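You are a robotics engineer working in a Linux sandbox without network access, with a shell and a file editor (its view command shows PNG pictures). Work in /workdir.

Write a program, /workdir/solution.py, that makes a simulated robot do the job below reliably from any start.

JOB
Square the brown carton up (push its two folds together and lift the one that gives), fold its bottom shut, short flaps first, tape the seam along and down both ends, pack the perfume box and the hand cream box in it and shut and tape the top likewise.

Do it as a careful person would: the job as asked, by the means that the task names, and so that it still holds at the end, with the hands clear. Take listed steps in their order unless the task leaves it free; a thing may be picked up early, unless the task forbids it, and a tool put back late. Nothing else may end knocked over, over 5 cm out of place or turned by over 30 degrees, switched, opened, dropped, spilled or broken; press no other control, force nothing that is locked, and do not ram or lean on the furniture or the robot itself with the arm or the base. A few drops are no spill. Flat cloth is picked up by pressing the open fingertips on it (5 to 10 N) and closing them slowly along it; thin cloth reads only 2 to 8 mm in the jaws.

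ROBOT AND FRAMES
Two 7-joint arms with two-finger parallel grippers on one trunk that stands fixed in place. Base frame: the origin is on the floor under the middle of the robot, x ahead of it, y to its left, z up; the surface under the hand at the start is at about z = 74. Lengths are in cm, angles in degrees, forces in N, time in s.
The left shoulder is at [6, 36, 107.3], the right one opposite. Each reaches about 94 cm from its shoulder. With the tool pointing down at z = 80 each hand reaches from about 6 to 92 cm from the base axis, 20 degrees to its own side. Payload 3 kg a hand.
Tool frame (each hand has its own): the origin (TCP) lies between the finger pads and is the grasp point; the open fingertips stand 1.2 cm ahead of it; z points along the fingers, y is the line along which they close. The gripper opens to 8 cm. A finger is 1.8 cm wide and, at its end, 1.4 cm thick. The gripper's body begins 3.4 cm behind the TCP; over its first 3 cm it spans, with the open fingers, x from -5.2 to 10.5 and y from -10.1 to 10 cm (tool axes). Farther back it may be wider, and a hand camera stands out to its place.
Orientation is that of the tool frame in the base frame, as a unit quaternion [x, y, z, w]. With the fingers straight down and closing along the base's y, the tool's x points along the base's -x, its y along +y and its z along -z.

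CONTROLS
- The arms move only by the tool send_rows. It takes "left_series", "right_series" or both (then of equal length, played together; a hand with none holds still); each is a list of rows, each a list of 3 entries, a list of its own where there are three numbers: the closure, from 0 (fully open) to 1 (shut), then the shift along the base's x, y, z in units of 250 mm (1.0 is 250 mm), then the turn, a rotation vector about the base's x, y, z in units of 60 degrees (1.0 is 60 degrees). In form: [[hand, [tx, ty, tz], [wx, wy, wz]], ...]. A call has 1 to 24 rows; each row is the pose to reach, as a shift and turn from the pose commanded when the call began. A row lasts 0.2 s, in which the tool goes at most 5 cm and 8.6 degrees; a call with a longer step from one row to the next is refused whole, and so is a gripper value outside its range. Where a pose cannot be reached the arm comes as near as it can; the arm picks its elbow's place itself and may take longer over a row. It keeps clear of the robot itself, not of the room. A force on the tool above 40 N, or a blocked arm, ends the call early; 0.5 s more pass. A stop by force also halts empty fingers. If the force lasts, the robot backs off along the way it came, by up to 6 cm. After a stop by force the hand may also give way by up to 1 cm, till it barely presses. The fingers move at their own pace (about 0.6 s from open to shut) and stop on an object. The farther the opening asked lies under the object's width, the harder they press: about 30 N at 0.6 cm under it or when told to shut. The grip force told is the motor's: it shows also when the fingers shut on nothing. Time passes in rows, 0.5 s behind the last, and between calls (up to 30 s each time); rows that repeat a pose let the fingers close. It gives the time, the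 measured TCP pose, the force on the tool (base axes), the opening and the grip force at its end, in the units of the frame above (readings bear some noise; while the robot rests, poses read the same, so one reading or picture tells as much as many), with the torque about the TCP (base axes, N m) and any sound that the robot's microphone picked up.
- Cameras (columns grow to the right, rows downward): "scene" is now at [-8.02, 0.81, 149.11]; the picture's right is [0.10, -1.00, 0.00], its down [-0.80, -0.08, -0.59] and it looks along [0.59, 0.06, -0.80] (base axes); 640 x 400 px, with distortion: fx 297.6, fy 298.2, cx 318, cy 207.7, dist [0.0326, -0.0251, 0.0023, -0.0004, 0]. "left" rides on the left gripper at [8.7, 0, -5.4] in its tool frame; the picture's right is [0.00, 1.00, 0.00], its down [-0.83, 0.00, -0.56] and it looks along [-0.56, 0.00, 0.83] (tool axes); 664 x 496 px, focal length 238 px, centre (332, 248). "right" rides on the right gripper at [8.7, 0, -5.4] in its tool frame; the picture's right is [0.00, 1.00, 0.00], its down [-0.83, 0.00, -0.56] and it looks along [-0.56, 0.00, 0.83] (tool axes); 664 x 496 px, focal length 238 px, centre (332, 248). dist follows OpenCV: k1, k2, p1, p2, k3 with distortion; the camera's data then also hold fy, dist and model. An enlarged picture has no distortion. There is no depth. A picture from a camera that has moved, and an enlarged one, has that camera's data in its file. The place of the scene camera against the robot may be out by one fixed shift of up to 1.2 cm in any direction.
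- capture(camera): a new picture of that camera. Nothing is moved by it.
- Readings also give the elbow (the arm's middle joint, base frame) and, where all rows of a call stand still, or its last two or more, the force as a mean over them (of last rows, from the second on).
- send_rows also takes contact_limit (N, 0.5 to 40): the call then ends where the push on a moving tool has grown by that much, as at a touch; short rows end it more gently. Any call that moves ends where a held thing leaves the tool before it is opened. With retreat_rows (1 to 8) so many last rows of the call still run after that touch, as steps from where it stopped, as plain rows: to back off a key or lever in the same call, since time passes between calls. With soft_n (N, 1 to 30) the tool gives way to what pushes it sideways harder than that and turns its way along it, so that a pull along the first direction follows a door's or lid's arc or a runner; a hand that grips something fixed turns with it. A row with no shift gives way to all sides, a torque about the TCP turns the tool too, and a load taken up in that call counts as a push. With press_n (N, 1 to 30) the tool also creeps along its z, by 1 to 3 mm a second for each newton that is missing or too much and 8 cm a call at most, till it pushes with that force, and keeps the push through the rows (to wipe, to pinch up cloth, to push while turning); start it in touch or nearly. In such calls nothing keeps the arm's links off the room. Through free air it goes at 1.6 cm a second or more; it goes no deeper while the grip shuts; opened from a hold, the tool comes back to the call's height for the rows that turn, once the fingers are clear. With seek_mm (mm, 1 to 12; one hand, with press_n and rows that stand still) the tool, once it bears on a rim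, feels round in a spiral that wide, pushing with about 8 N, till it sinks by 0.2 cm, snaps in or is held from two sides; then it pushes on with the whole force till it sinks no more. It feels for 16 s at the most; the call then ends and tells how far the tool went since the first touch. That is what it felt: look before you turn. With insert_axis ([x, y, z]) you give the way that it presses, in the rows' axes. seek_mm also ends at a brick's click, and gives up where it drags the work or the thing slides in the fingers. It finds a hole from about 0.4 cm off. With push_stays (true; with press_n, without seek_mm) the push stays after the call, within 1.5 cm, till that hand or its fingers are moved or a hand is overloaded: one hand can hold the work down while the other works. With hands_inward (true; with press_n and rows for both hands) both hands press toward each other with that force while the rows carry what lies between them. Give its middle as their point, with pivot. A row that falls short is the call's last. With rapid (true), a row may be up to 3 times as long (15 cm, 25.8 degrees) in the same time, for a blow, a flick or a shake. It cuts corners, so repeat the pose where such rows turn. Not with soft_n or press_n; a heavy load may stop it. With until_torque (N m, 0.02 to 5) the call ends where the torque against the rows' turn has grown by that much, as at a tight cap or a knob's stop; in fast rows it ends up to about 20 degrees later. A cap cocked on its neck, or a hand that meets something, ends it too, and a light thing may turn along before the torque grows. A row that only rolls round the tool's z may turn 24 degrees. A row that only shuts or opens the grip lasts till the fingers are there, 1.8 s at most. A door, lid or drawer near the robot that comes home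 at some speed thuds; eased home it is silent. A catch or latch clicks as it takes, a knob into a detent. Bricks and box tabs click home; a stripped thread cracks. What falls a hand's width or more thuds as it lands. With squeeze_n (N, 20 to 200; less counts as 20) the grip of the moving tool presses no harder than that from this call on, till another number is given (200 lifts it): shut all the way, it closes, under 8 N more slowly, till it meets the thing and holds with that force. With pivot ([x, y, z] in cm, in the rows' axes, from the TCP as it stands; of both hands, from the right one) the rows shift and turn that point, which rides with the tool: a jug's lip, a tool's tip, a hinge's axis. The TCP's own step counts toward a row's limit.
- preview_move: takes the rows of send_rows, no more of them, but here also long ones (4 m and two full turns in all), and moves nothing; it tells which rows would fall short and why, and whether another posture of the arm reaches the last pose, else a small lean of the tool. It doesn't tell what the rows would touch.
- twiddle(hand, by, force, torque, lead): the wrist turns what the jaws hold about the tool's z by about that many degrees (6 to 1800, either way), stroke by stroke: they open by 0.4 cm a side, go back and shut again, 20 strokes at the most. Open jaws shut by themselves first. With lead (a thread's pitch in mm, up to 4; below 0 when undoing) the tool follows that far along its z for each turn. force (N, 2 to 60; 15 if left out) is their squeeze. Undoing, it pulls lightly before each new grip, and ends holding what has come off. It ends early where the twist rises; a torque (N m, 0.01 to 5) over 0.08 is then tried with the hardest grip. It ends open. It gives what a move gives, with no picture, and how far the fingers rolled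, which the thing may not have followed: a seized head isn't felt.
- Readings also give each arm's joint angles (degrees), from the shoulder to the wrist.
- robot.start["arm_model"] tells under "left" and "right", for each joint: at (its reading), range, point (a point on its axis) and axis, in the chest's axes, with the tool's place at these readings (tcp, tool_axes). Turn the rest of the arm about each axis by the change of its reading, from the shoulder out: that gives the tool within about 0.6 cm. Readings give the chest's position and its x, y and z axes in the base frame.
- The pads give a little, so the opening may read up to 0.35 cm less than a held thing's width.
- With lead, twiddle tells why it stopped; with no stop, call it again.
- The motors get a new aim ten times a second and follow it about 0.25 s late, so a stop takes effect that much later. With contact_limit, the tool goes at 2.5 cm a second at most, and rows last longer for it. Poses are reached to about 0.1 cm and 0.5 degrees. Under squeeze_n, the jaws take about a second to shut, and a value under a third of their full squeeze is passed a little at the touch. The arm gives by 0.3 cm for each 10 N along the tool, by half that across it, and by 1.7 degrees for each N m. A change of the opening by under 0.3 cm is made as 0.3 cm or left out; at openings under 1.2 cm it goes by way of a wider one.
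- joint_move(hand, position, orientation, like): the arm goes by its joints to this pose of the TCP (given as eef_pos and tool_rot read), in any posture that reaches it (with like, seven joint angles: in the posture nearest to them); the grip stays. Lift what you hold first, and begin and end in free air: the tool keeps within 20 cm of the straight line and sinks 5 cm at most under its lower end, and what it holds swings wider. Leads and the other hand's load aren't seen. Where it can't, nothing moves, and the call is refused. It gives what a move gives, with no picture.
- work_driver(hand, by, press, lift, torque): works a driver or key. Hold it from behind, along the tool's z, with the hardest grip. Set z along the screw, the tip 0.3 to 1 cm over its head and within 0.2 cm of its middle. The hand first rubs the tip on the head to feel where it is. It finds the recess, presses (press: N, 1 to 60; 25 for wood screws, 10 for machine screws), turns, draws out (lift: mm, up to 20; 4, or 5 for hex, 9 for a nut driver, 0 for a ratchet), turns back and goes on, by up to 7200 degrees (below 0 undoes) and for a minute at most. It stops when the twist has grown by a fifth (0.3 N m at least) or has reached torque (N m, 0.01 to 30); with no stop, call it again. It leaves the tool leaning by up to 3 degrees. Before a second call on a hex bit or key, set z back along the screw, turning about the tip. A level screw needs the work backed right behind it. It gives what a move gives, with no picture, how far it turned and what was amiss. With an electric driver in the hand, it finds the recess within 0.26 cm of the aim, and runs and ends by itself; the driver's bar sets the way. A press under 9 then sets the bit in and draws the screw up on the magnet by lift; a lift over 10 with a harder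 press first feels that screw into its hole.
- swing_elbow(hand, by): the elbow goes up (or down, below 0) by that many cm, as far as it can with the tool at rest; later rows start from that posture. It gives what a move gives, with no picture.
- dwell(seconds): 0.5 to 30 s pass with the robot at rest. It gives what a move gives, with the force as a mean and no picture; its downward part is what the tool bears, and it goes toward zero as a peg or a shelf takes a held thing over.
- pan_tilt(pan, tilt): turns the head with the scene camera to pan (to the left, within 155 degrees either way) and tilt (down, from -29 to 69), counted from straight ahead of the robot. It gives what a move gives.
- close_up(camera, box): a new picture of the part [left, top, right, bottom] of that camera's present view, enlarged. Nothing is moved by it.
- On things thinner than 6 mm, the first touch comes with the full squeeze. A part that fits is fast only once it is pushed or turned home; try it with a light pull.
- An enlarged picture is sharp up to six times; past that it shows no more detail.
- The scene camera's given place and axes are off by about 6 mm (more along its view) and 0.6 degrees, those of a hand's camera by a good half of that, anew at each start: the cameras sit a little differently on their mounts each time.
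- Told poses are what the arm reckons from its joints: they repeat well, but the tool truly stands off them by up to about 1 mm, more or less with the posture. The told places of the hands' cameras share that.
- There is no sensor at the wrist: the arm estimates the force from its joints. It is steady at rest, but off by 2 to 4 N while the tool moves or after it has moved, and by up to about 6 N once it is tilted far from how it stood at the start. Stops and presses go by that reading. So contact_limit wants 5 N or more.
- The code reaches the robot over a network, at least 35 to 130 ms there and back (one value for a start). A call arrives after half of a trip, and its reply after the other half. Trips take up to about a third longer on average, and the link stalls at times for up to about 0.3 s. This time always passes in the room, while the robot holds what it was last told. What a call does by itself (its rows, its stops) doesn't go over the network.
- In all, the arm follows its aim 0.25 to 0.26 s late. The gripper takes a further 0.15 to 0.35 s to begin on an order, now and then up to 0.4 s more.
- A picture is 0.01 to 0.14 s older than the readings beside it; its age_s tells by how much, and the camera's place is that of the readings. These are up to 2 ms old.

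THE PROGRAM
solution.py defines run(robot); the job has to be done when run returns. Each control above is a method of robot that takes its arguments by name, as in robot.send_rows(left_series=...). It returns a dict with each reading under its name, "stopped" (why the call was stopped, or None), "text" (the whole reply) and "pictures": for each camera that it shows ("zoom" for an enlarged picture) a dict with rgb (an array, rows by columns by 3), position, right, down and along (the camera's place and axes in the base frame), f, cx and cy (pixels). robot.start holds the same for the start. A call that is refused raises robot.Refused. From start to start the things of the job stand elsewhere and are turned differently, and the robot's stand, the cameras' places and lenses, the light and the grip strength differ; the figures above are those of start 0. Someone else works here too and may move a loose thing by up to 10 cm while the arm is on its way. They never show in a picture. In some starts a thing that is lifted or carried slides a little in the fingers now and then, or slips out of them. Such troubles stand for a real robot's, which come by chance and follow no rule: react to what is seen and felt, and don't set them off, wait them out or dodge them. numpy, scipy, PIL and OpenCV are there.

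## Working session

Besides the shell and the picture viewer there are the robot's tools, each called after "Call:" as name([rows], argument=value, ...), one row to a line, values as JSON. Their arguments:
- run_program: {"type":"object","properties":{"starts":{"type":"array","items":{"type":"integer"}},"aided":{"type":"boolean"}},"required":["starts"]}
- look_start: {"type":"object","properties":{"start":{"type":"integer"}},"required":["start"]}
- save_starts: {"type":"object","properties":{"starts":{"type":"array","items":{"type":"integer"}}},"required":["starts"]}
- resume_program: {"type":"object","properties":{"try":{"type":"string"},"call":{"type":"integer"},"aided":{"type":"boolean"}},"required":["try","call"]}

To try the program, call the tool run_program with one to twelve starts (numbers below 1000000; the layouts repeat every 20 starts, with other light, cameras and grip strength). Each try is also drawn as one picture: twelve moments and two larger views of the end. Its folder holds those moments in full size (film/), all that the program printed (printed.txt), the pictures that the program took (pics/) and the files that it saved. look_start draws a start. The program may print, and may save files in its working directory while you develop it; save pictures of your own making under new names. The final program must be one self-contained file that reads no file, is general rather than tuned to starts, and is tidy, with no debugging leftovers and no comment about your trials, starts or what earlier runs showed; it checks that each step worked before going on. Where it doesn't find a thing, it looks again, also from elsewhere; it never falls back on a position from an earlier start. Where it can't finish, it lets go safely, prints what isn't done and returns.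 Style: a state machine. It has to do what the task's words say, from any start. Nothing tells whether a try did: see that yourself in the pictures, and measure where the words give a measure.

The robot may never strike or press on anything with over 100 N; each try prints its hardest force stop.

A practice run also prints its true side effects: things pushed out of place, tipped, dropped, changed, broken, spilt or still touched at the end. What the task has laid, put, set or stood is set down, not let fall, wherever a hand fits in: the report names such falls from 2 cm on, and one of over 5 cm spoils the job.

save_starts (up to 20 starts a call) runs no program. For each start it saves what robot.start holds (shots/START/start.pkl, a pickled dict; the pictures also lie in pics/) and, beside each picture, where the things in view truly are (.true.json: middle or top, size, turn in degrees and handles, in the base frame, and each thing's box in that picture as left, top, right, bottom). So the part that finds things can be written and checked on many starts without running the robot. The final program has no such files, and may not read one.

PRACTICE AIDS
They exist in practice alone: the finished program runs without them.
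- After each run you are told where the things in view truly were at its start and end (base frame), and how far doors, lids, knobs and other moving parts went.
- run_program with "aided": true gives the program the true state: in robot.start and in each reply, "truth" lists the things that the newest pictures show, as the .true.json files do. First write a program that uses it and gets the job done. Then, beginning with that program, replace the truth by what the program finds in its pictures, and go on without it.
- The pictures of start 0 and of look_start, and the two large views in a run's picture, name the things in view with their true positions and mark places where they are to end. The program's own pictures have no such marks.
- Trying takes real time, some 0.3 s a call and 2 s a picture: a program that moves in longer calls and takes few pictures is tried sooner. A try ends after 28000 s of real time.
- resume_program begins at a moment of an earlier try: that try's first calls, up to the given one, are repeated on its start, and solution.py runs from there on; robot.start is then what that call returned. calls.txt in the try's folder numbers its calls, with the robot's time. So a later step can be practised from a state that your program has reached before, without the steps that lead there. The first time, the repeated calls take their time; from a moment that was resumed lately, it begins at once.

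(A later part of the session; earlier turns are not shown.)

```bash
cd /workdir; cat dev/src/30_poses.py dev/src/35_eyes.py dev/src/38_roller.py
```

```text
# ---------------------------------------------------------------- where the hands go

FOLD_YAW = 245.0        # the carton's direction while its short flaps are folded and while it is packed
FOLD_GAP = 1.3          # how far outside the flat carton's folds the fingers come down


def drag_pose(hand, middle, line_yaw, height):
    """Shut fingers on the flat carton, on either side of a middle point, cameras outward."""
    outward = line_yaw + (180 if hand == 'left' else 0)
    p = middle + heading(outward) * 10
    to_shoulder = np.append(SHOULDER[hand][:2] - p[:2], 0)
    R = tool(outward, yaw_of(to_shoulder), float(np.clip(3 * (np.linalg.norm(to_shoulder) - 75), 0, 20)))
    return Pose(np.array([p[0], p[1], TABLE + height]) - R[:, 2] * TIP, R)


def fold_pose(hand, flat, place, lean):
    """The inner edge of the shut fingertips at a place in one of the flat carton's folds."""
    R = tool(flat.yaw - 180, flat.yaw + (180 if hand == 'left' else 0), lean)
    return Pose(place - R @ [PAD * SIDE[hand], 0, TIP], R)


def fold_slide(angle):
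    """How far the carton is slid to the right as it opens, so that the hands stay apart."""
    return np.interp(angle, [40, 42, 46, 72], [0, 0.3, 1, 11])


def fold_place(flat, angle):
    """Where the right fold is when the short walls stand at this angle."""
    arc = heading(angle) * WIDTH
    return flat.at(LENGTH - FLAT_HALF + arc[0] + fold_slide(angle), 0, TABLE + CARD + arc[1])


def opening_pose(hand, flat, angle, bite):
    """A hand on its fold of the opening carton, pushed in by bite."""
    if hand == 'right':
        return fold_pose(hand, flat, fold_place(flat, angle) - bite * flat.along, 6)
    place = flat.at(fold_slide(angle) + bite - FLAT_HALF, 0, TABLE + np.interp(angle, [40, 44], [0.35, 1.1]))
    return fold_pose(hand, flat, place, np.interp(angle, [50, 62, 84], [6, 12, 28]))


class Tumble(namedtuple('Tumble', 'half near far half_height side height roll dip')):
    """A quarter turn of the carton, pinched between both hands; its near face goes up.

    half: half the distance between the pinched walls. near, far, half_height: the carton's outline
    round its middle, seen along the pinch. side, height: where the fingers touch, toward the robot
    and up from the middle. roll, dip: how the hands are turned at first and how far they point down.
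    """
    CLOSURE = 0.625

    def pose(self, hand, start, end, share, gap, lift):
        """start and end are spots whose yaw points from the left hand to the right one."""
        spot = start.toward(end, share)
        axis, near = spot.along, -spot.across
        tip = turn(axis, -90 * share)
        foot = min((tip @ (near * a + Z * b))[2] for a in (self.near, -self.far)
                   for b in (-self.half_height[0], self.half_height[1]))
        outward = spot.yaw + (180 if hand == 'left' else 0)
        R = turn(axis, self.roll) @ tool(outward + 180, outward, 90 - self.dip)
        p = heading(outward) * (self.half + gap) + near * self.side + Z * self.height - R @ [PAD, 0, TIP]
        return Pose(spot.at(z=TABLE - foot + lift) + tip @ p, tip @ R)


STAND_UP = Tumble(HALF_LENGTH + 0.05, OPEN_END, OPEN_END, (HALF_WIDTH, HALF_WIDTH), 1.2, 3.4, 30, 7)
ONTO_END = Tumble(HALF_WIDTH, HALF_LENGTH, HALF_LENGTH, (OPEN_END, SHUT_END), 4.5, 1.5, 30, 10)
ONTO_BOTTOM = Tumble(HALF_WIDTH, OPEN_END, SHUT_END, (HALF_LENGTH, HALF_LENGTH), 4.2, 5.0, 90, 15)


def flap_pose(hinge, outward, angle, radius, gap, R, edges, face=1):
    """Fingertip edges against a flap that leans inward by angle: on its outer face (1) or inner (-1)."""
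    c, s = math.cos(math.radians(angle)), math.sin(math.radians(angle))
    along, normal = Z * c - heading(outward) * s, face * (heading(outward) * c + Z * s)
    edges = np.array(edges) @ R.T
    return Pose(hinge + along * (radius - edges.mean(0) @ along)
                + normal * (CARD / 2 + gap - (edges @ normal).min()), R)


def short_flap_pose(hand, spot, middle, angle, gap=0.0, radius=None):
    """The inner finger of an open hand on a short flap; middle is the height of the walls' middle."""
    outward = spot.yaw + (180 if hand == 'left' else 0)
    hinge = spot.at(SIDE[hand] * (LENGTH + CARD) / 2, 0, middle + SHORT_WALL / 2)
    radius = radius or np.interp(angle, [0, 70, 135], [5.5, 4.5, 3.6])
    edges = [[0, SIDE[hand] * y, TIP] for y in (4.0, 5.4)]
    return flap_pose(hinge, outward, angle, radius, gap, tool(spot.yaw - 90, outward, 15), edges)


def long_flap_pose(hand, spot, middle, angle, gap=0.0, radius=None, face=1):
    """Both fingers of an open hand on a long flap."""
    outward = spot.yaw + 90 * SIDE[hand]
    hinge = spot.at(0, SIDE[hand] * (WIDTH + CARD) / 2, middle + LONG_WALL / 2)
    radius = radius or np.interp(angle, [0, 90], [5.5, 4.4])
    for lean in range(25 if face > 0 else 15, -1, -1):
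        pose = flap_pose(hinge, outward, angle, radius, gap, tool(outward, outward, lean),
                         [[-PAD, 0, TIP], [PAD, 0, TIP]], face)
        if in_reach(hand, pose):
            break
    return pose


def holding_pose(spot, along, z, lean):
    """The open left hand with a finger on each long flap, its lowest edge at z."""
    R = tool(spot.yaw - 25, spot.yaw - 25, lean)
    p = spot.at(along) - R[:, 2] * TIP
    return Pose(np.array([p[0], p[1], z - (R @ [PAD, 0, TIP])[2]]), R)


def gun_grip_pose(gun, side=1):
    return Pose(gun.at(GUN_GRIP[0], side * GUN_GRIP[1], TABLE + GUN_HEIGHT / 2), tool(gun.yaw + 180))


def gun_raising(gun, seam_yaw):
    """Poses that tip the gun up over its nose, so that the grip never bears it level, and face it along the seam."""
    start, poses = gun_grip_pose(gun).p, []
    for share in np.linspace(0, 1, 19):
        pitch = math.radians(90 * share)
        height = (GUN_ROLLER[0] + GUN_ROLLER_RADIUS - GUN_GRIP[0]) * math.sin(pitch) + GUN_HEIGHT / 2 * math.cos(pitch)
        p = [start[0] - max(0, start[0] - 52) * share, start[1], TABLE + height + 0.3 + 4 * share ** 3]
        yaw = gun.yaw + (seam_yaw - 270 - gun.yaw) * share
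        poses.append(Pose(np.array(p), turn(Z, yaw) @ turn(Y, 90 * share) @ tool(180)))
    return poses


def gun_axes(spot, angle):
    """The gun's axes over the seam; angle is that of its nose below the way along the seam."""
    c, s = math.cos(math.radians(angle)), math.sin(math.radians(angle))
    return np.column_stack([c * spot.along - s * Z, -s * spot.along - c * Z, spot.across])


def roller_pose(spot, along, z, angle):
    """The right hand's pose that puts the gun's roller at this place over the seam."""
    axes = gun_axes(spot, angle)
    return Pose(spot.at(along, 0, z) + axes @ (GUN_GRIP - GUN_ROLLER), axes @ tool(180))


def roller_place(pose):
    return pose.p + pose.R @ tool(180).T @ (GUN_ROLLER - GUN_GRIP)


def box_pose(box, top):
    """The left hand on a box's sides, camera toward the box's yaw and tilted up to clear the carton's rim."""
    return Pose(box.at(0.6, 0, top - 0.8), tool(box.yaw, box.yaw + 180, 18))


# ---------------------------------------------------------------- room on the table

def hand_points():
    fingers = [[x, y, z] for x in (-0.9, 0.9) for y in (-1.6, 0, 1.6) for z in (TIP, -1.5)]
    body = [[x, y, z] for x in (-1.9, 1.9) for y in np.linspace(-10.1, 10.1, 7) for z in (-3.4, -7, -11)]
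    blocks = [[x, y, z] for x in (-5.3, 7.3, 10.8) for y in (-2, 2) for z in (-4.8, -8.5)]
    wrist = [heading(a) * r + Z * z for a in range(0, 360, 45) for r, z in ((4.4, -11), (4.6, -16), (5.6, -21))]
    return np.array(fingers + body + blocks + wrist, float)


HAND_POINTS = hand_points()
Obstacle = namedtuple('Obstacle', 'spot half radius height')


def points_of(poses):
    return np.vstack([HAND_POINTS @ R.T + p for p, R in poses])


def outline(spot, half_along, half_across):
    steps = np.linspace(-1, 1, 13)
    rim = [(a, b) for a in steps for b in (-1, 1)] + [(a, b) for a in (-1, 1) for b in steps]
    return np.array([spot.at(a * half_along, b * half_across) for a, b in rim])


class Room:
    """What stands on the table, and where the carton can be worked on."""

    def __init__(self, edge, leaflet, goods, gun):
        self.edge = edge
        first, second = goods.values()
        tray = Spot((first.x + second.x) / 2, (first.y + second.y) / 2, yaw_of(first.at() - second.at()))
        self.obstacles = [Obstacle(tray, np.array(TRAY_SIZE[:2]) / 2, 0, TRAY_SIZE[2] + 1.5)]
        self.obstacles += [Obstacle(goods[name], np.array(size[:2]) / 2, 0, TRAY_FLOOR - TABLE + size[2])
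                           for name, size in GOODS.items()]
        self.obstacles += [Obstacle(gun.moved(*GUN_ROLL[:2]), (0, 0), GUN_ROLL_RADIUS, GUN_HEIGHT),
                           Obstacle(gun.moved(10.5, -3, -29), (4, 0), 2.2, GUN_HEIGHT),
                           Obstacle(gun.moved(-8.9, GUN_GRIP[1]), (6.4, 0), 1.2, 4.2)]
        if leaflet:
            self.obstacles.append(Obstacle(leaflet.moved(8), (8, 21), 0, 26))

    def clearance(self, points):
        """The least distance of these points (..., n, 3) from anything on the table."""
        least = np.inf
        for spot, half, radius, height in self.obstacles:
            local = (points - spot.at()) @ np.column_stack([spot.along, spot.across])
            beside = np.linalg.norm(np.maximum(np.abs(local) - half, 0), axis=-1) - radius
            above = points[..., 2] - TABLE - height
            distance = np.where(np.maximum(beside, above) < 0, np.maximum(beside, above),
                                np.hypot(np.maximum(beside, 0), np.maximum(above, 0)))
            least = np.minimum(least, distance.min(-1))
        return least

    def roomiest(self, points, wish, xs, ys, enough=2.5, pull=0.05):
        """The place for points (given round the origin) that has room and lies near the wished one."""
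        grid = np.array([[x, y, 0] for x in xs for y in ys], float)
        room = np.minimum(self.clearance(grid[:, None] + points), enough)
        return grid[np.argmax(room - pull * np.linalg.norm(grid[:, :2] - wish[:2], axis=1)), :2]

    def station(self):
        """Where the carton stands while it is closed, turned over and packed."""
        x = max(53.0, self.edge + 11)
        line = Spot(0, 0, FOLD_YAW)
        poses = [STAND_UP.pose(hand, line, line, 1, gap, 0) for hand in HANDS for gap in (0, 2.5)]
        poses += [short_flap_pose(hand, line, TABLE + SHUT_END, 160) for hand in HANDS]
        poses += [ONTO_BOTTOM.pose(hand, Spot(0, 0, 273), Spot(0, 0, 285), share, gap, 0)
                  for hand in HANDS for share in (0, 1) for gap in (0, 2.5)]
        points = np.vstack([points_of(poses)] + [outline(Spot(0, 0, yaw), HALF_LENGTH + 1, HALF_WIDTH + 1)
                                                 for yaw in (195, 220, 245)])
        return Spot(*self.roomiest(points, (x, -13), [x], np.arange(-15, -8.9)), FOLD_YAW)

    def squaring_points(self, flat):
        tube = flat.moved(fold_slide(90) + 1 - WIDTH / 2)
        poses = [opening_pose(hand, flat, *way) for hand in HANDS for way in ((2, -FOLD_GAP), (84, 0))]
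        poses += [STAND_UP.pose(hand, tube, tube, 0, gap, 0) for hand in HANDS for gap in (0, 3)]
        return np.vstack([points_of(poses), outline(flat, FLAT_HALF, OPEN_END)])

    def squaring_spot(self, station):
        """Where the flat carton should lie so that the hands can open it and pick it up."""
        xs, ys = np.arange(max(self.edge + 9, 43), max(self.edge + 14, 65)), np.arange(-25, -3.9)
        spots = [Spot(*self.roomiest(self.squaring_points(Spot(0, 0, yaw)), station, xs, ys), yaw)
                 for yaw in (250, 260, 270, 280)]
        return max(spots, key=lambda spot: min(self.clearance(self.squaring_points(spot)), 2.5)
                   - 0.05 * spot.distance(station) - 0.02 * abs(spot.yaw - 268))

    def drag_path(self, start, goal):
        """Spots through which the flat carton can be slid and turned to its goal."""
        count = max(2, math.ceil(abs(goal.yaw - start.yaw) / 10))
        path = [start]
        for share in np.arange(count) / count:
            wish = start.toward(goal, share)
            if share == 0 and abs(goal.yaw - start.yaw) < 15:
                continue
            xs = [x for x in np.arange(-8, 8.1) + path[-1].x if self.edge + 9 < x] or [self.edge + 10]
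            points = outline(Spot(0, 0, wish.yaw), FLAT_HALF, OPEN_END)
            path.append(Spot(*self.roomiest(points, wish, xs, np.arange(-8, 8.1) + path[-1].y, 2.0), wish.yaw))
        return path + [goal]


# ---------------------------------------------------------------- looking

Sight = namedtuple('Sight', 'kind spot view')


class Eyes:
    """Takes the pictures and finds the things in them."""

    def __init__(self, robot):
        self.robot = robot
        self.head = robot.start['head pan, tilt']
        self.tints, self.shift = {}, np.zeros(3)
        self.overview, self.top = None, True

    def take(self, camera, points=None):
        """A new view; that of the scene camera is enlarged round the points, if any are given."""
        if camera in HANDS:
            view = View(self.robot.capture(camera=camera)['pictures'][camera])
        else:
            box = SCENE_BOX
            if points is not None:
                pixels = self.overview.pixels(points)[0]
                box = np.r_[np.clip(pixels.min(0) - 40, 0, box[2:] - 80), np.clip(pixels.max(0) + 40, 80, box[2:])]
            picture = self.robot.close_up(camera=camera, box=[int(v) for v in box])['pictures']['zoom']
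            view = View(picture, shift=self.shift)
        if camera not in self.tints:
            self.tints[camera] = commonest_tint(view)
        view.tint = self.tints[camera]
        return view

    def lookouts(self):
        """Views of the whole table from one place after another."""
        for camera in ('scene',) + HANDS:
            yield self.take(camera)
        pan, tilt = self.head
        for aside in (-30, 30):
            self.robot.pan_tilt(pan=pan + aside, tilt=tilt)
            view = self.take('scene')
            self.robot.pan_tilt(pan=pan, tilt=tilt)
            yield view

    def survey(self):
        """The table's near edge and the spots of the leaflet, the goods, the gun and the flat carton."""
        self.tints, self.shift = {}, np.zeros(3)
        self.overview, views = self.take('scene'), [self.take(hand) for hand in HANDS]
        edge, self.top = table_top(self.overview)
        leaflet = leaflet_foot(self.overview, self.top, edge)
        things = {name: (self.box(name), box_model(name)) for name in GOODS}
        things.update(gun=(self.gun().spot, gun_model()), carton=(self.flat(), flat_model()))
        closer = {name: self.near(views, name, model, spot) for name, (spot, model) in things.items()}
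        self.calibrate(closer['carton'], things['carton'][0], 3.5)
        spots = {name: closer[name] or Spot(*(spot.at() + self.shift)[:2], spot.yaw) for name, (spot, _) in things.items()}
        gun, flat = spots.pop('gun'), spots.pop('carton')
        return edge + self.shift[0], leaflet, spots, gun, flat

    def best(self, views, colour, models, guesses):
        """Which of the models matches best, and where; None if none does."""
        match = Match(views, colour)
        spots = {kind: match.fit(model, guesses[kind]) for kind, model in models.items() if guesses[kind]}
        solids = {kind: placed(models[kind], spot) for kind, spot in spots.items()}
        kind = max(solids, key=lambda kind: match.merit(solids[kind]), default=None)
        return Sight(kind, spots[kind], views[0]) if solids and match.accepts(solids[kind]) else None

    def search(self, name, colour, models, yaws):
        """Find a thing anywhere on the table, in any of its models and near any of the yaws."""
        for view in self.lookouts():
            guesses = {kind: [Spot(*PLAN[patch].mean(0)[:2], yaw) for yaw in yaws
                              for patch in patches(view, colour, np.vstack(model)[:, 2].mean(), self.top)]
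                       for kind, model in models.items()}
            sight = self.best([view], colour, models, guesses)
            if sight:
                return sight
        raise Trouble('the %s is nowhere to be seen' % name)

    def near(self, views, colour, model, guess):
        """Where a thing is that was last known at the guess; None if it isn't thereabouts."""
        sight = self.best(views, colour, {0: model}, {0: [guess]})
        return sight and sight.spot

    def flat(self):
        """Find the flat carton; its spot points from the short wall on top toward the long one."""
        rough = self.search('carton', 'card', {0: flat_model()}, range(0, 180, 30)).spot
        view = self.take('scene', outline(rough, FLAT_HALF, OPEN_END))
        spot = self.near([view], 'card', flat_model(), rough) or rough
        return max(spot, spot.moved(yaw=180), key=lambda spot: slot_contrast(view, spot))

    def from_hands(self, hands, name, model, guess):
        """Where the hands' cameras see a thing that should be at the guess."""
        spot = self.near([self.take(hand) for hand in hands], name, model, guess)
        if not (spot and spot.near(guess, 6, 25)):
            raise Trouble('the %s is not where it should be' % name)
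        return spot

    def calibrate(self, true, seen, doubt):
        """Correct the scene camera's place by a thing whose true place is known, unless they differ too much."""
        agree = bool(true) and true.near(seen, doubt, 6)
        if agree:
            self.shift = self.shift + true.at() - seen.at()
        return agree

    def gun(self):
        return self.search('tape gun', 'gun', {side: gun_model(side) for side in (1, -1)}, range(0, 360, 30))

    def box(self, name):
        rough = self.search(name, name, {0: box_model(name)}, range(0, 180, 45)).spot
        return self.near([self.take('scene', outline(rough, 1, 1))], name, box_model(name), rough) or rough

    def carton(self, expected):
        """Which of the expected stages the carton is in, and where; each is given with its likely spot."""
        models = {stage: carton_model(*stage) for stage in expected}
        view = self.take('scene', np.vstack([np.vstack(placed(models[stage], spot)) for stage, spot in expected.items()]))
        guesses = {stage: [spot.moved(yaw=yaw) for yaw in (0, -30, 30)] for stage, spot in expected.items()}
        yaws = [spot.yaw + yaw for spot in expected.values() for yaw in (0, -45, 45)]
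        return self.best([view], 'carton', models, guesses) or self.search('carton', 'carton', models, yaws)


def wall_angle(view, tube):
    """The angle at which the lying carton's short walls stand, and its spot."""
    match = Match([view], 'carton')

    def merit(values):
        return match.merit(placed(tube_model(values[3]), Spot(*values[:3])))
    *spot, angle = max((climb(merit, [*tube, angle], (1, 1, 3, 6), 4) for angle in (30, 60, 90)), key=merit)
    return angle, Spot(*spot)


def short_flap_angles(view, spot, middle):
    """Where the lit side edges of the folded short flaps stand out against the far wall's inside."""
    angles, found = np.arange(40, 115, 2), []
    for outward in (0, 180):
        def contrast(angle):
            side = (WIDTH / 2 - 0.3) * (1 if outward == 0 else -1)
            edge = placed([flap_points(outward, angle, np.linspace(3, 7, 12), [side], middle)], spot)[0]
            return np.nanmean(view.sample(view.light, edge - 0.5 * spot.across) - view.sample(view.light, edge + 0.5 * Z))
        contrasts = np.array([contrast(angle) for angle in angles])
        found.append(angles[contrasts > 0.8 * contrasts.max()].mean())
    return found


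def tape_points(spot, top):
    """Points that the tape must cover: on the seam, the near wall and the far wall."""
    sides = (-0.5, 0, 0.5)
    seam = [spot.at(along, across, top) for along in np.linspace(-10, 10, 21) for across in sides]
    near, far = ([spot.at(end * HALF_LENGTH, across, top - depth) for depth in np.linspace(1.3, 3.3, 7)
                  for across in sides] for end in (1, -1))
    return np.array(seam), np.array(near), np.array(far)


# ---------------------------------------------------------------- taping

class Roller:
    """Leads the gun's roller round the carton.

    A way is (along the seam from its middle, height over the top, angle of the gun's nose).
    On the walls a hard push levers the jaws apart, so they act as a spring: there the roller
    is sent ever deeper into the wall to keep its push up.
    """

    NEAR = HALF_LENGTH + GUN_ROLLER_RADIUS
    FAR = -NEAR
    TOP = GUN_ROLLER_RADIUS

    def __init__(self, arms, carton, top):
        self.arms, self.carton, self.top = arms, carton, top
        self.slide = 0.0        # how much farther the gun stands out of the hand than planned
        self.wall = self.NEAR   # where the near wall is felt

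    def pose(self, along, height, angle):
        pose = roller_pose(self.carton, along, self.top + height, angle)
        return pose.by(self.slide * pose.R[:, 0])

    def roll(self, *ways, step=0.5):
        self.arms.move('right', [self.pose(*way) for way in ways], step=step, hold=2)

    def lag(self):
        """How far the roller is held back from its aim, along the seam."""
        return (roller_place(self.arms.pose('right')) - roller_place(self.arms.aim['right'])) @ self.carton.along

    def go_behind(self):
        ready = self.pose(self.FAR - 2.5, 2, 100)
        beside = ready.by(11.5 * self.carton.across + 2.5 * self.carton.along)
        self.arms.move('right', [self.arms.aim['right'].at_height(ready.p[2]), beside, ready,
                                 self.pose(self.FAR - 2.5, -6.5, 100)])

    def climb_far_wall(self):
        far = self.FAR
        self.roll((far - 1.5, -6.5, 108))
        free = self.lag()
        self.roll((far + 2.3, -6.5, 108))
        if free - self.lag() < 0.2:
            raise Trouble('the roller did not meet the far wall')
        self.roll((far + 3.6, -1.8, 108), step=0.4)
        self.roll((far + 2.2, -0.5, 104), (far + 1.3, 1.0, 100), (far + 1.0, 2.8, 98), (far + 2.5, 2.8, 98))

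    def start_seam(self):
        if not self.arms.touch('right', -Z, 2.8, step=0.08):
            raise Trouble('the roller did not meet the top')
        self.slide = roller_place(self.arms.pose('right'))[2] - self.top - self.TOP
        self.roll((self.FAR + 2.5, self.TOP - 0.12, 98), (-5, self.TOP - 0.12, 98))

    def finish_seam(self):
        self.roll((0, self.TOP - 0.17, 108), (5, self.TOP - 0.25, 120), (9, self.TOP - 0.3, 130), step=1)

    def descend_near_wall(self):
        near, top = self.NEAR, self.TOP
        self.roll((near - 1.6, top - 0.3, 140), (near - 0.8, top - 0.25, 145), (near + 0.6, top - 0.5, 150),
                  (near + 1.5, -0.5, 155), (near + 1.5, -1.7, 158))
        free, opening = self.lag(), self.arms.opening('right')
        for self.wall in np.arange(near + 0.5, near - 2, -0.25):
            self.roll((self.wall, -1.7, 158), step=0.25)
            if self.lag() - free > 0.24 or self.arms.opening('right') - opening > 0.06:
                return self.roll((self.wall - 0.35, -5.5, 158), step=0.4)
        raise Trouble('the roller did not meet the near wall')

    def cut(self):
        """Tilt the gun until its blade meets the wall and the tape snaps."""
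        self.arms.heard('snap')
        tilts = ((146, 0.7), (139, 0.85), (134, 0.9), (130, 0.9), (126, 0.9), (122, 0.8), (135, 1.7), (128, 1.8))
        for angle, deeper in tilts:
            self.roll((self.wall - deeper, -5.5, angle))
            if self.arms.heard('snap'):
                break
        else:
            print('the cut was not heard')
        self.roll((self.NEAR + 4, -5.5, 125), step=1)
```

```bash
cd /workdir; cat dev/src/40_job.py
```

```text
# ---------------------------------------------------------------- the job

class Job:
    """The state machine. Each state is a method that returns the next state.

    A working state first names the stages in which it may leave the carton. Then inspect
    sees which of them it is in, and picks the state that follows from there.
    """

    VISITS = {'inspect': 99, 'place_flat': 10, 'recover': 8, 'pack': 6}
    PARTS = ['square the carton up', 'shut its bottom', 'tape its bottom', 'pack the perfume box',
             'pack the hand cream box', 'shut its top', 'tape its top']

    def __init__(self, robot):
        self.arms, self.eyes = Arms(robot), Eyes(robot)
        self.room = self.station = self.carton = self.view = None
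        self.stage, self.expected = FLAT, {}
        self.gun_home, self.gun_away = None, False
        self.box_home, self.packed = None, {}
        self.done, self.visits = set(), Counter()

    def run(self):
        state = self.survey
        while state:
            state = self.step(state)

    def step(self, state):
        name = state.__name__
        self.visits[name, self.stage.stance] += 1
        if self.visits[name, self.stage.stance] > self.VISITS.get(name, 4):
            return self.give_up
        try:
            return state()
        except Trouble as trouble:
            print('%s: %s' % (name, trouble))
            return self.recover

    @property
    def middle(self):
        """The height of the middle of the walls."""
        return TABLE + MIDDLE_HEIGHT[self.stage.stance]

    @property
    def top(self):
        return self.middle + SHUT_END

    def expect(self, spot, **change):
        self.expected[self.stage._replace(**change)] = spot

    # ---- looking and deciding

    def survey(self):
        self.arms.park()
        edge, leaflet, goods, self.gun_home, self.carton = self.eyes.survey()
        self.room = Room(edge, leaflet, goods, self.gun_home)
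        self.station = self.room.station()
        self.expect(self.carton)
        return self.place_flat

    def inspect(self):
        self.arms.park()
        self.stage, seen, self.view = self.eyes.carton(self.expected)
        planned = self.expected[self.stage]
        seen = seen.facing(planned.yaw)
        self.carton = seen._replace(yaw=planned.yaw) if seen.near(planned, 3, 3.5) else seen
        self.expected = {self.stage: self.carton}
        return self.decide()

    def decide(self):
        stance, short, long = self.stage
        if stance == 'flat':
            return self.place_flat
        if stance == 'lying':
            return self.check_walls
        if stance == 'on end':
            return self.turn_onto_bottom
        if stance == 'upright' and len(self.packed) < len(GOODS):
            return self.pack if long == SPREAD else self.open_top
        if long in (SPREAD, 0):
            return self.check_short_flaps if short else self.fold_short_flaps
        return self.check_tape if long == 90 else self.take_gun

    def check_walls(self):
        angle, seen = wall_angle(self.view, self.carton)
        self.stage, self.carton = self.stage._replace(short=angle), seen._replace(yaw=self.carton.yaw)
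        if angle < 77:
            return self.square
        self.done.add('square the carton up')
        return self.stand_up

    def check_short_flaps(self):
        """The long flaps jam on short flaps that stand up too far."""
        down = min(short_flap_angles(self.view, self.carton, self.middle - TABLE)) > 78
        return self.fold_long_flaps if down else self.fold_short_flaps

    def check_tape(self):
        """Look at the seam and the near wall from the head, and at the far wall from the right hand."""
        seam, near, far = tape_points(self.carton, self.top)
        self.arms.closure['right'] = 0.0
        lookout = Pose(self.carton.at(-HALF_LENGTH - 4.5, 0, self.top + 5), tool(self.carton.yaw - 180))
        self.arms.move('right', [lookout.at_height(106), lookout])
        behind = self.eyes.take('right')
        self.arms.park('right')
        end = 'bottom' if self.stage.stance == 'bottom up' else 'top'
        self.done.add('shut its ' + end)
        if min(self.view.share('tape', seam) - 0.1, self.view.share('tape', near), behind.share('tape', far)) < 0.7:
            print('the tape on the %s has gaps' % end)
            return self.take_gun
        self.done.add('tape its ' + end)
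        return self.turn_onto_end if end == 'bottom' else self.report

    # ---- opening the flat carton

    def place_flat(self):
        """Press on the flat carton with both hands and slide it toward where it can be opened."""
        arms, room = self.arms, self.room
        goal = room.squaring_spot(self.station)
        flat = self.carton = self.carton.facing(goal.yaw, 360)
        if flat.near(goal, 2.5, 5) and room.clearance(room.squaring_points(flat)) > min(
                1.0, room.clearance(room.squaring_points(goal)) - 0.7):
            return self.square
        path = [spot for spot in room.drag_path(flat, goal) if abs(spot.yaw - flat.yaw) < 72]
        line = 270 - (path[-1].yaw - flat.yaw) / 2
        offset = turn(Z, -flat.yaw) @ heading(line - 90) * 4

        def pose(hand, spot, height):
            return drag_pose(hand, spot.at(*offset[:2]), line + spot.yaw - flat.yaw, height)
        arms.closure = dict.fromkeys(HANDS, 1.0)
        arms.both(pose, [(flat, 22), (flat, 9)])
        if not self.look_at_flat(flat).near(flat, 2, 5):
            return self.place_flat
        arms.both(pose, [(flat, 1.9)])
        arms.both(pose, [(flat, 1.3)], step=0.3, hold=6, press_n=7)
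        sunk = {hand: pose(hand, flat, 0).p[2] - arms.aim[hand].p[2] for hand in HANDS}
        arms.both(lambda hand, spot: pose(hand, spot, -sunk[hand]), [(spot,) for spot in path],
                  step=1.2, hold=1, press_n=7)
        self.expect(path[-1])
        arms.both(pose, [(path[-1], 9)])
        self.look_at_flat(path[-1])
        return self.place_flat

    def look_at_flat(self, guess):
        self.carton = self.eyes.from_hands(HANDS, 'carton', flat_model(), guess)
        self.expect(self.carton)
        return self.carton

    def square(self):
        """Push the folds together, lift the right one, and bend the walls past square so that they stay."""
        arms, first = self.arms, self.stage.short
        flat = self.carton if self.stage == FLAT else self.carton.moved(WIDTH / 2 - fold_slide(first))

        def apart(hand, lift):
            return opening_pose(hand, flat, first, -FOLD_GAP).up(lift)
        arms.closure = dict.fromkeys(HANDS, 1.0)
        arms.both(apart, [(20 - first / 7,), (8,)])
        if self.stage == FLAT:
            if not self.look_at_flat(flat).near(flat, 1, 2):
                return self.place_flat
            flat = self.carton
        for angle in (30, 60, 90):
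            self.expect(flat.moved(fold_slide(angle) - WIDTH / 2), stance='lying', short=angle)
        arms.sync()
        arms.both(apart, [(8,), (1.5,)])
        arms.both(apart, [(0,)], step=0.4, hold=2)

        def pose(hand, angle):
            return opening_pose(hand, flat, angle, np.interp(angle, [2, 8, 20, 35], [0.7, 0.6, 0.15, 0.0]))
        arms.both(pose, [(first,)], step=0.3, hold=3)
        for angles in ([3, 4, 6, 8, 10, 13, 16, 20, 25, 30, 35, 40], range(42, 85, 2)):
            arms.both(pose, [(angle,) for angle in angles if angle > first], hold=2)

        def swing_walls(start, end, count, rise, **options):
            arms.sync('right')
            arms.move('right', [arms.aim['right'].by(fold_place(flat, angle) - fold_place(flat, start))
                                .up((start - angle) * rise) for angle in np.linspace(start, end, count)], **options)
        arms.move('right', [arms.aim['right'].up(-0.35)], hold=2, brace=True)
        arms.move('left', [arms.aim['left'].by(3 * Z - 2 * flat.along)], step=1, brace=True)
        arms.move('left', [fold_pose('left', flat, flat.at(-FLAT_HALF - 3, 0, TABLE + 18), 0)], hold=2, brace=True)
        swing_walls(86, 130, 22, 0, hold=2, press_n=14)
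        arms.call('dwell', seconds=14)
        swing_walls(132, 90, 16, 0.04, hold=1)
        return self.inspect

    # ---- turning the carton

    def tumble(self, tumble, goal, stance, pinch_yaw):
        arms, start, end = self.arms, self.carton.moved(yaw=pinch_yaw), goal.moved(yaw=pinch_yaw)
        self.expect(goal, stance=stance, short=0, long=0)

        def pose(hand, share, gap, lift):
            return tumble.pose(hand, start, end, share, gap, lift)
        arms.closure = dict.fromkeys(HANDS, Tumble.CLOSURE)
        arms.both(pose, [(0, 6, 12), (0, 2.5, 0)])
        arms.sync()
        arms.both(pose, [(0, -0.3, 0)], step=0.5, hold=3)
        arms.both(pose, [(share, -0.3, 1.2) for share in np.linspace(0, 1, 19)], step=1.5, hold=2)
        arms.both(pose, [(1, -0.3, 0.1)], step=0.4, hold=2)
        arms.both(pose, [(1, 2, 0.1)], step=0.5)
        arms.both(pose, [(1, 5, 12)])

    def stand_up(self):
        """Stand the open tube on its top flaps. The hands centre it, which tells the head's error."""
        goal = self.station._replace(yaw=np.interp(self.station.x, [53, 62], [FOLD_YAW, 262]))
        self.tumble(STAND_UP, goal, 'bottom up', 0)
        state = self.inspect()
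        if self.stage.stance == 'bottom up' and self.eyes.calibrate(goal, self.carton, 1.5):
            self.carton = goal
        return state

    def turn_onto_end(self):
        self.tumble(ONTO_END, self.station._replace(yaw=183.0), 'on end', 90)
        return self.inspect

    def turn_onto_bottom(self):
        self.tumble(ONTO_BOTTOM, self.station._replace(yaw=195.0), 'upright', 90)
        return self.inspect

    def swivel(self, goal):
        """Take the carton between the hands by its long flaps and turn it on the table."""
        arms, start, first = self.arms, self.carton, self.stage.long

        def pose(hand, spot, *way):
            return long_flap_pose(hand, spot, self.middle, *way)
        arms.closure = dict.fromkeys(HANDS, 0.0)
        arms.both(lambda hand: Pose(start.at(0, 17 * SIDE[hand], 107), tool(180 if hand == 'left' else 260)), [()])
        arms.both(pose, [(start, first, 3, 12), (start, first, 2.5)])
        self.expect(goal, long=0)
        arms.both(pose, [(start, angle) for angle in np.linspace(first, 12, 6)], step=1.5)
        arms.both(pose, [(start.toward(goal, share), 12) for share in np.linspace(0, 1, 13)], step=1.5, hold=1)
        self.carton = goal

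    def on_long_flaps(self, ways, face=1, **options):
        self.arms.both(lambda hand, *way: long_flap_pose(hand, self.carton, self.middle, *way, face=face),
                       ways, **options)

    # ---- shutting an end

    def fold_short_flaps(self):
        """Fold both short flaps far past level and hold them there, so that they stay down."""
        def pose(hand, *way):
            return short_flap_pose(hand, self.carton, self.middle, *way)
        self.expect(self.carton, short=FOLDED)
        self.arms.closure = dict.fromkeys(HANDS, 0.0)
        self.arms.both(pose, [(0, 2.5, 13), (0, 2.5)])
        self.arms.both(pose, [(angle,) for angle in range(0, 161, 5)], hold=2)
        self.arms.call('dwell', seconds=6)
        self.arms.both(pose, [(angle,) for angle in range(160, 55, -10)] + [(60, 1, 4.5)])
        return self.inspect

    def fold_long_flaps(self):
        """Turn the seam to where the gun can follow it, and crease the long flaps shut."""
        self.swivel(self.station._replace(yaw=np.interp(self.station.x, [53, 65], [205, 192])))
        self.expect(self.carton, long=CREASED)
        self.on_long_flaps([(angle, -0.5 * angle / 90) for angle in range(18, 91, 6)], hold=12)
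        self.on_long_flaps([(angle, 0.2) for angle in (80, 65, 50, 35)] + [(30, 3, 7)])
        return self.inspect

    def press_flaps(self, along, lean, approach):
        """The left hand comes down on both long flaps and keeps pressing."""
        pose = holding_pose(self.carton, along, self.top, lean)
        self.arms.closure['left'] = 0.0
        self.arms.move('left', [pose.up(approach + 4).by(-16 * self.carton.across), pose.up(approach)])
        self.arms.move('left', [pose.up(-0.1)], step=0.8)
        self.arms.move('left', [self.arms.aim['left']], hold=8, press_n=18, push_stays=True)

    def release_flaps(self):
        lifted = self.arms.aim['left'].up(5)
        self.arms.move('left', [lifted, lifted.up(3).by(-22 * self.carton.across)], brace=True)

    # ---- the tape gun

    def grip_gun(self, side, gun):
        arms = self.arms
        arms.closure['right'] = 0.2
        arms.move('right', [gun_grip_pose(gun, side).up(height) for height in (28, 9)])
        gun = self.eyes.from_hands(['right'], 'gun', gun_model(side), gun)
        arms.move('right', [gun_grip_pose(gun, side).up(height) for height in (9, 4, 0)], hold=1)
        arms.grip('right', 1.0, squeeze_n=200)
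        if abs(arms.opening('right') - GUN_HANDLE) > 0.4:
            arms.grip('right', 0.2)
            raise Trouble('the fingers missed the handle of the tape gun')
        return gun

    def release_gun(self):
        self.arms.touch('right', -Z, 0.8, step=0.1)
        self.arms.grip('right', 0.2)
        self.arms.move('right', [self.arms.aim['right'].up(9)])

    def take_gun(self):
        side, gun, _ = self.eyes.gun()
        if side < 0:
            print('the tape gun lies on its other side')
            return self.give_up
        self.gun_home, self.gun_away = self.grip_gun(side, gun.facing(0, 360)), True
        self.arms.move('right', gun_raising(self.gun_home, self.carton.yaw), step=2)
        return self.tape

    def tape(self):
        """Roll the tape up the far wall, along the seam and down the near wall, and cut it."""
        arms, roller = self.arms, Roller(self.arms, self.carton, self.top)
        self.expect(self.carton, long=90)
        roller.go_behind()
        self.press_flaps(7.5, 12, 7)
        roller.climb_far_wall()
        roller.start_seam()
        self.release_flaps()
        roller.finish_seam()
        self.press_flaps(-6, 0, 5)
        roller.descend_near_wall()
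        roller.cut()
        self.release_flaps()
        arms.move('right', [roller.pose(16, 2, 100)])
        return self.return_gun

    def return_gun(self):
        """Lift the gun over the flaps, take it aside and lay it down where it was."""
        arms, lowering = self.arms, gun_raising(self.gun_home, self.carton.yaw)[::-1]
        nose = roller_place(arms.aim['right']) - self.carton.at(z=self.top)
        lifted = arms.aim['right'].up(max(0, 6.5 - nose[2]))
        aside = lifted.by(max(0, 14 - nose @ self.carton.across) * self.carton.across - 0.4 * nose * [1, 1, 0])
        arms.move('right', [lifted, aside, lowering[0].up(6), lowering[0]])
        arms.move('right', lowering, step=2)
        self.release_gun()
        if not self.eyes.from_hands(['right'], 'gun', gun_model(), self.gun_home).near(self.gun_home, 3.5, 20):
            raise Trouble('the tape gun is not back in its place')
        self.gun_away = False
        return self.inspect

    def fetch_gun(self):
        """Carry a gun that has come to lie elsewhere back to its place."""
        side, gun, _ = self.eyes.gun()
        if gun.near(self.gun_home, 3.5, 20):
            self.gun_away = False
            return self.inspect
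        start = gun_grip_pose(self.grip_gun(side, gun), side)
        end = gun_grip_pose(self.gun_home, side)
        self.arms.move('right', [start.up(5)], step=0.5)
        self.arms.move('right', [start.at_height(106), end.at_height(106), end.up(12)], step=2)
        self.arms.move('right', [end.up(0.3)], step=0.8)
        self.release_gun()
        self.arms.park('right')
        return self.fetch_gun

    # ---- packing

    def open_top(self):
        """Turn the carton to the left arm and bend its long flaps outward to make room for the hand."""
        self.swivel(self.station)
        self.expect(self.carton, long=SPREAD)
        self.on_long_flaps([(0, 2), (0, 2, 11)])
        self.on_long_flaps([(0, 1.2, 11), (0, 1.2, 5.5)], face=-1)
        self.on_long_flaps([(angle, 0, 5.5) for angle in np.linspace(0, -95, 17)], face=-1, hold=5)
        self.on_long_flaps([(angle, 0.2, 5.5) for angle in np.linspace(-95, -35, 5)] + [(-20, 0, 12)], face=-1)
        return self.inspect

    def pack(self):
        """Lay the next box across the middle of the carton, where the short flaps sweep past it."""
        arms, name = self.arms, next(name for name in GOODS if name not in self.packed)
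        box, height = self.eyes.box(name), GOODS[name][2]
        if box.distance(self.carton) > HALF_WIDTH:
            floor, place = CARD + sum(self.packed.values()), self.carton.moved(yaw=-270)
            goal = box_pose(place, TABLE + floor + height)
            height = self.grip_box(name, box.facing(75))
            self.set_box_down(goal)
            if not self.eyes.from_hands(['left'], name, box_model(name, floor), place).near(place, 2, 15):
                raise Trouble('the %s does not lie in the middle of the carton' % name)
        self.packed[name] = height
        self.done.add('pack the ' + name)
        return self.inspect

    def grip_box(self, name, box):
        """Lift a box off its support; the opening tells on which side it lies, and so its height."""
        arms, (_, width, height) = self.arms, GOODS[name]
        top, opened = TRAY_FLOOR + height, 1 - (width + 2.4) / 8
        arms.swing('left', box_pose(box, top).at_height(101), [8.0, 12.0, 8.0, 115.0, -5.0, 55.0, box.yaw - 165])
        arms.closure['left'] = opened
        arms.move('left', [box_pose(box, top).up(9)])
        self.box_home = box_pose(self.eyes.from_hands(['left'], name, box_model(name), box), top)
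        arms.move('left', [self.box_home.up(lift) for lift in (9, 3, 0)], hold=1)
        arms.grip('left', 1.0, squeeze_n=20)
        if not height - 0.5 < arms.opening('left') < width + 0.5:
            arms.grip('left', opened)
            raise Trouble('the fingers missed the ' + name)
        arms.move('left', [self.box_home.up(3)], step=1)
        return height if arms.opening('left') > (width + height) / 2 - 0.15 else width

    def set_box_down(self, goal):
        arms = self.arms
        arms.move('left', [arms.aim['left'].at_height(99), goal.at_height(99)])
        arms.sync()
        arms.move('left', [goal.at_height(96), goal.up(1.2)], step=1.5)
        arms.touch('left', -Z, 2, step=0.12)
        arms.grip('left', 1 - (arms.opening('left') + 2.4) / 8)
        arms.move('left', [goal.at_height(97)], step=2)

    # ---- when a step fails

    def let_go(self):
        """Draw the empty hands back, and put whatever is held where it came from."""
        arms = self.arms
        arms.sync()
        empty = [hand for hand in HANDS if not arms.holds(hand)]
        arms.play({hand: [arms.aim[hand].by(-4 * arms.aim[hand].R[:, 2])] for hand in empty}, step=1)
        if arms.holds('right'):
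            if arms.aim['left'].p[1] < 15:
                self.release_flaps()
            self.return_gun()
        if arms.holds('left'):
            self.set_box_down(self.box_home)
        arms.park()

    def recover(self):
        self.let_go()
        if not self.room:
            return self.survey
        return self.fetch_gun if self.gun_away else self.inspect

    def give_up(self):
        try:
            self.let_go()
        except Trouble as trouble:
            print('could not draw back: %s' % trouble)
        return self.report

    def report(self):
        missing = [part for part in self.PARTS if part not in self.done] + ['put the tape gun back'] * self.gun_away
        print('Not done: ' + ', '.join(missing) if missing else 'The carton is packed and taped.')


def run(robot):
    Job(robot).run()
```

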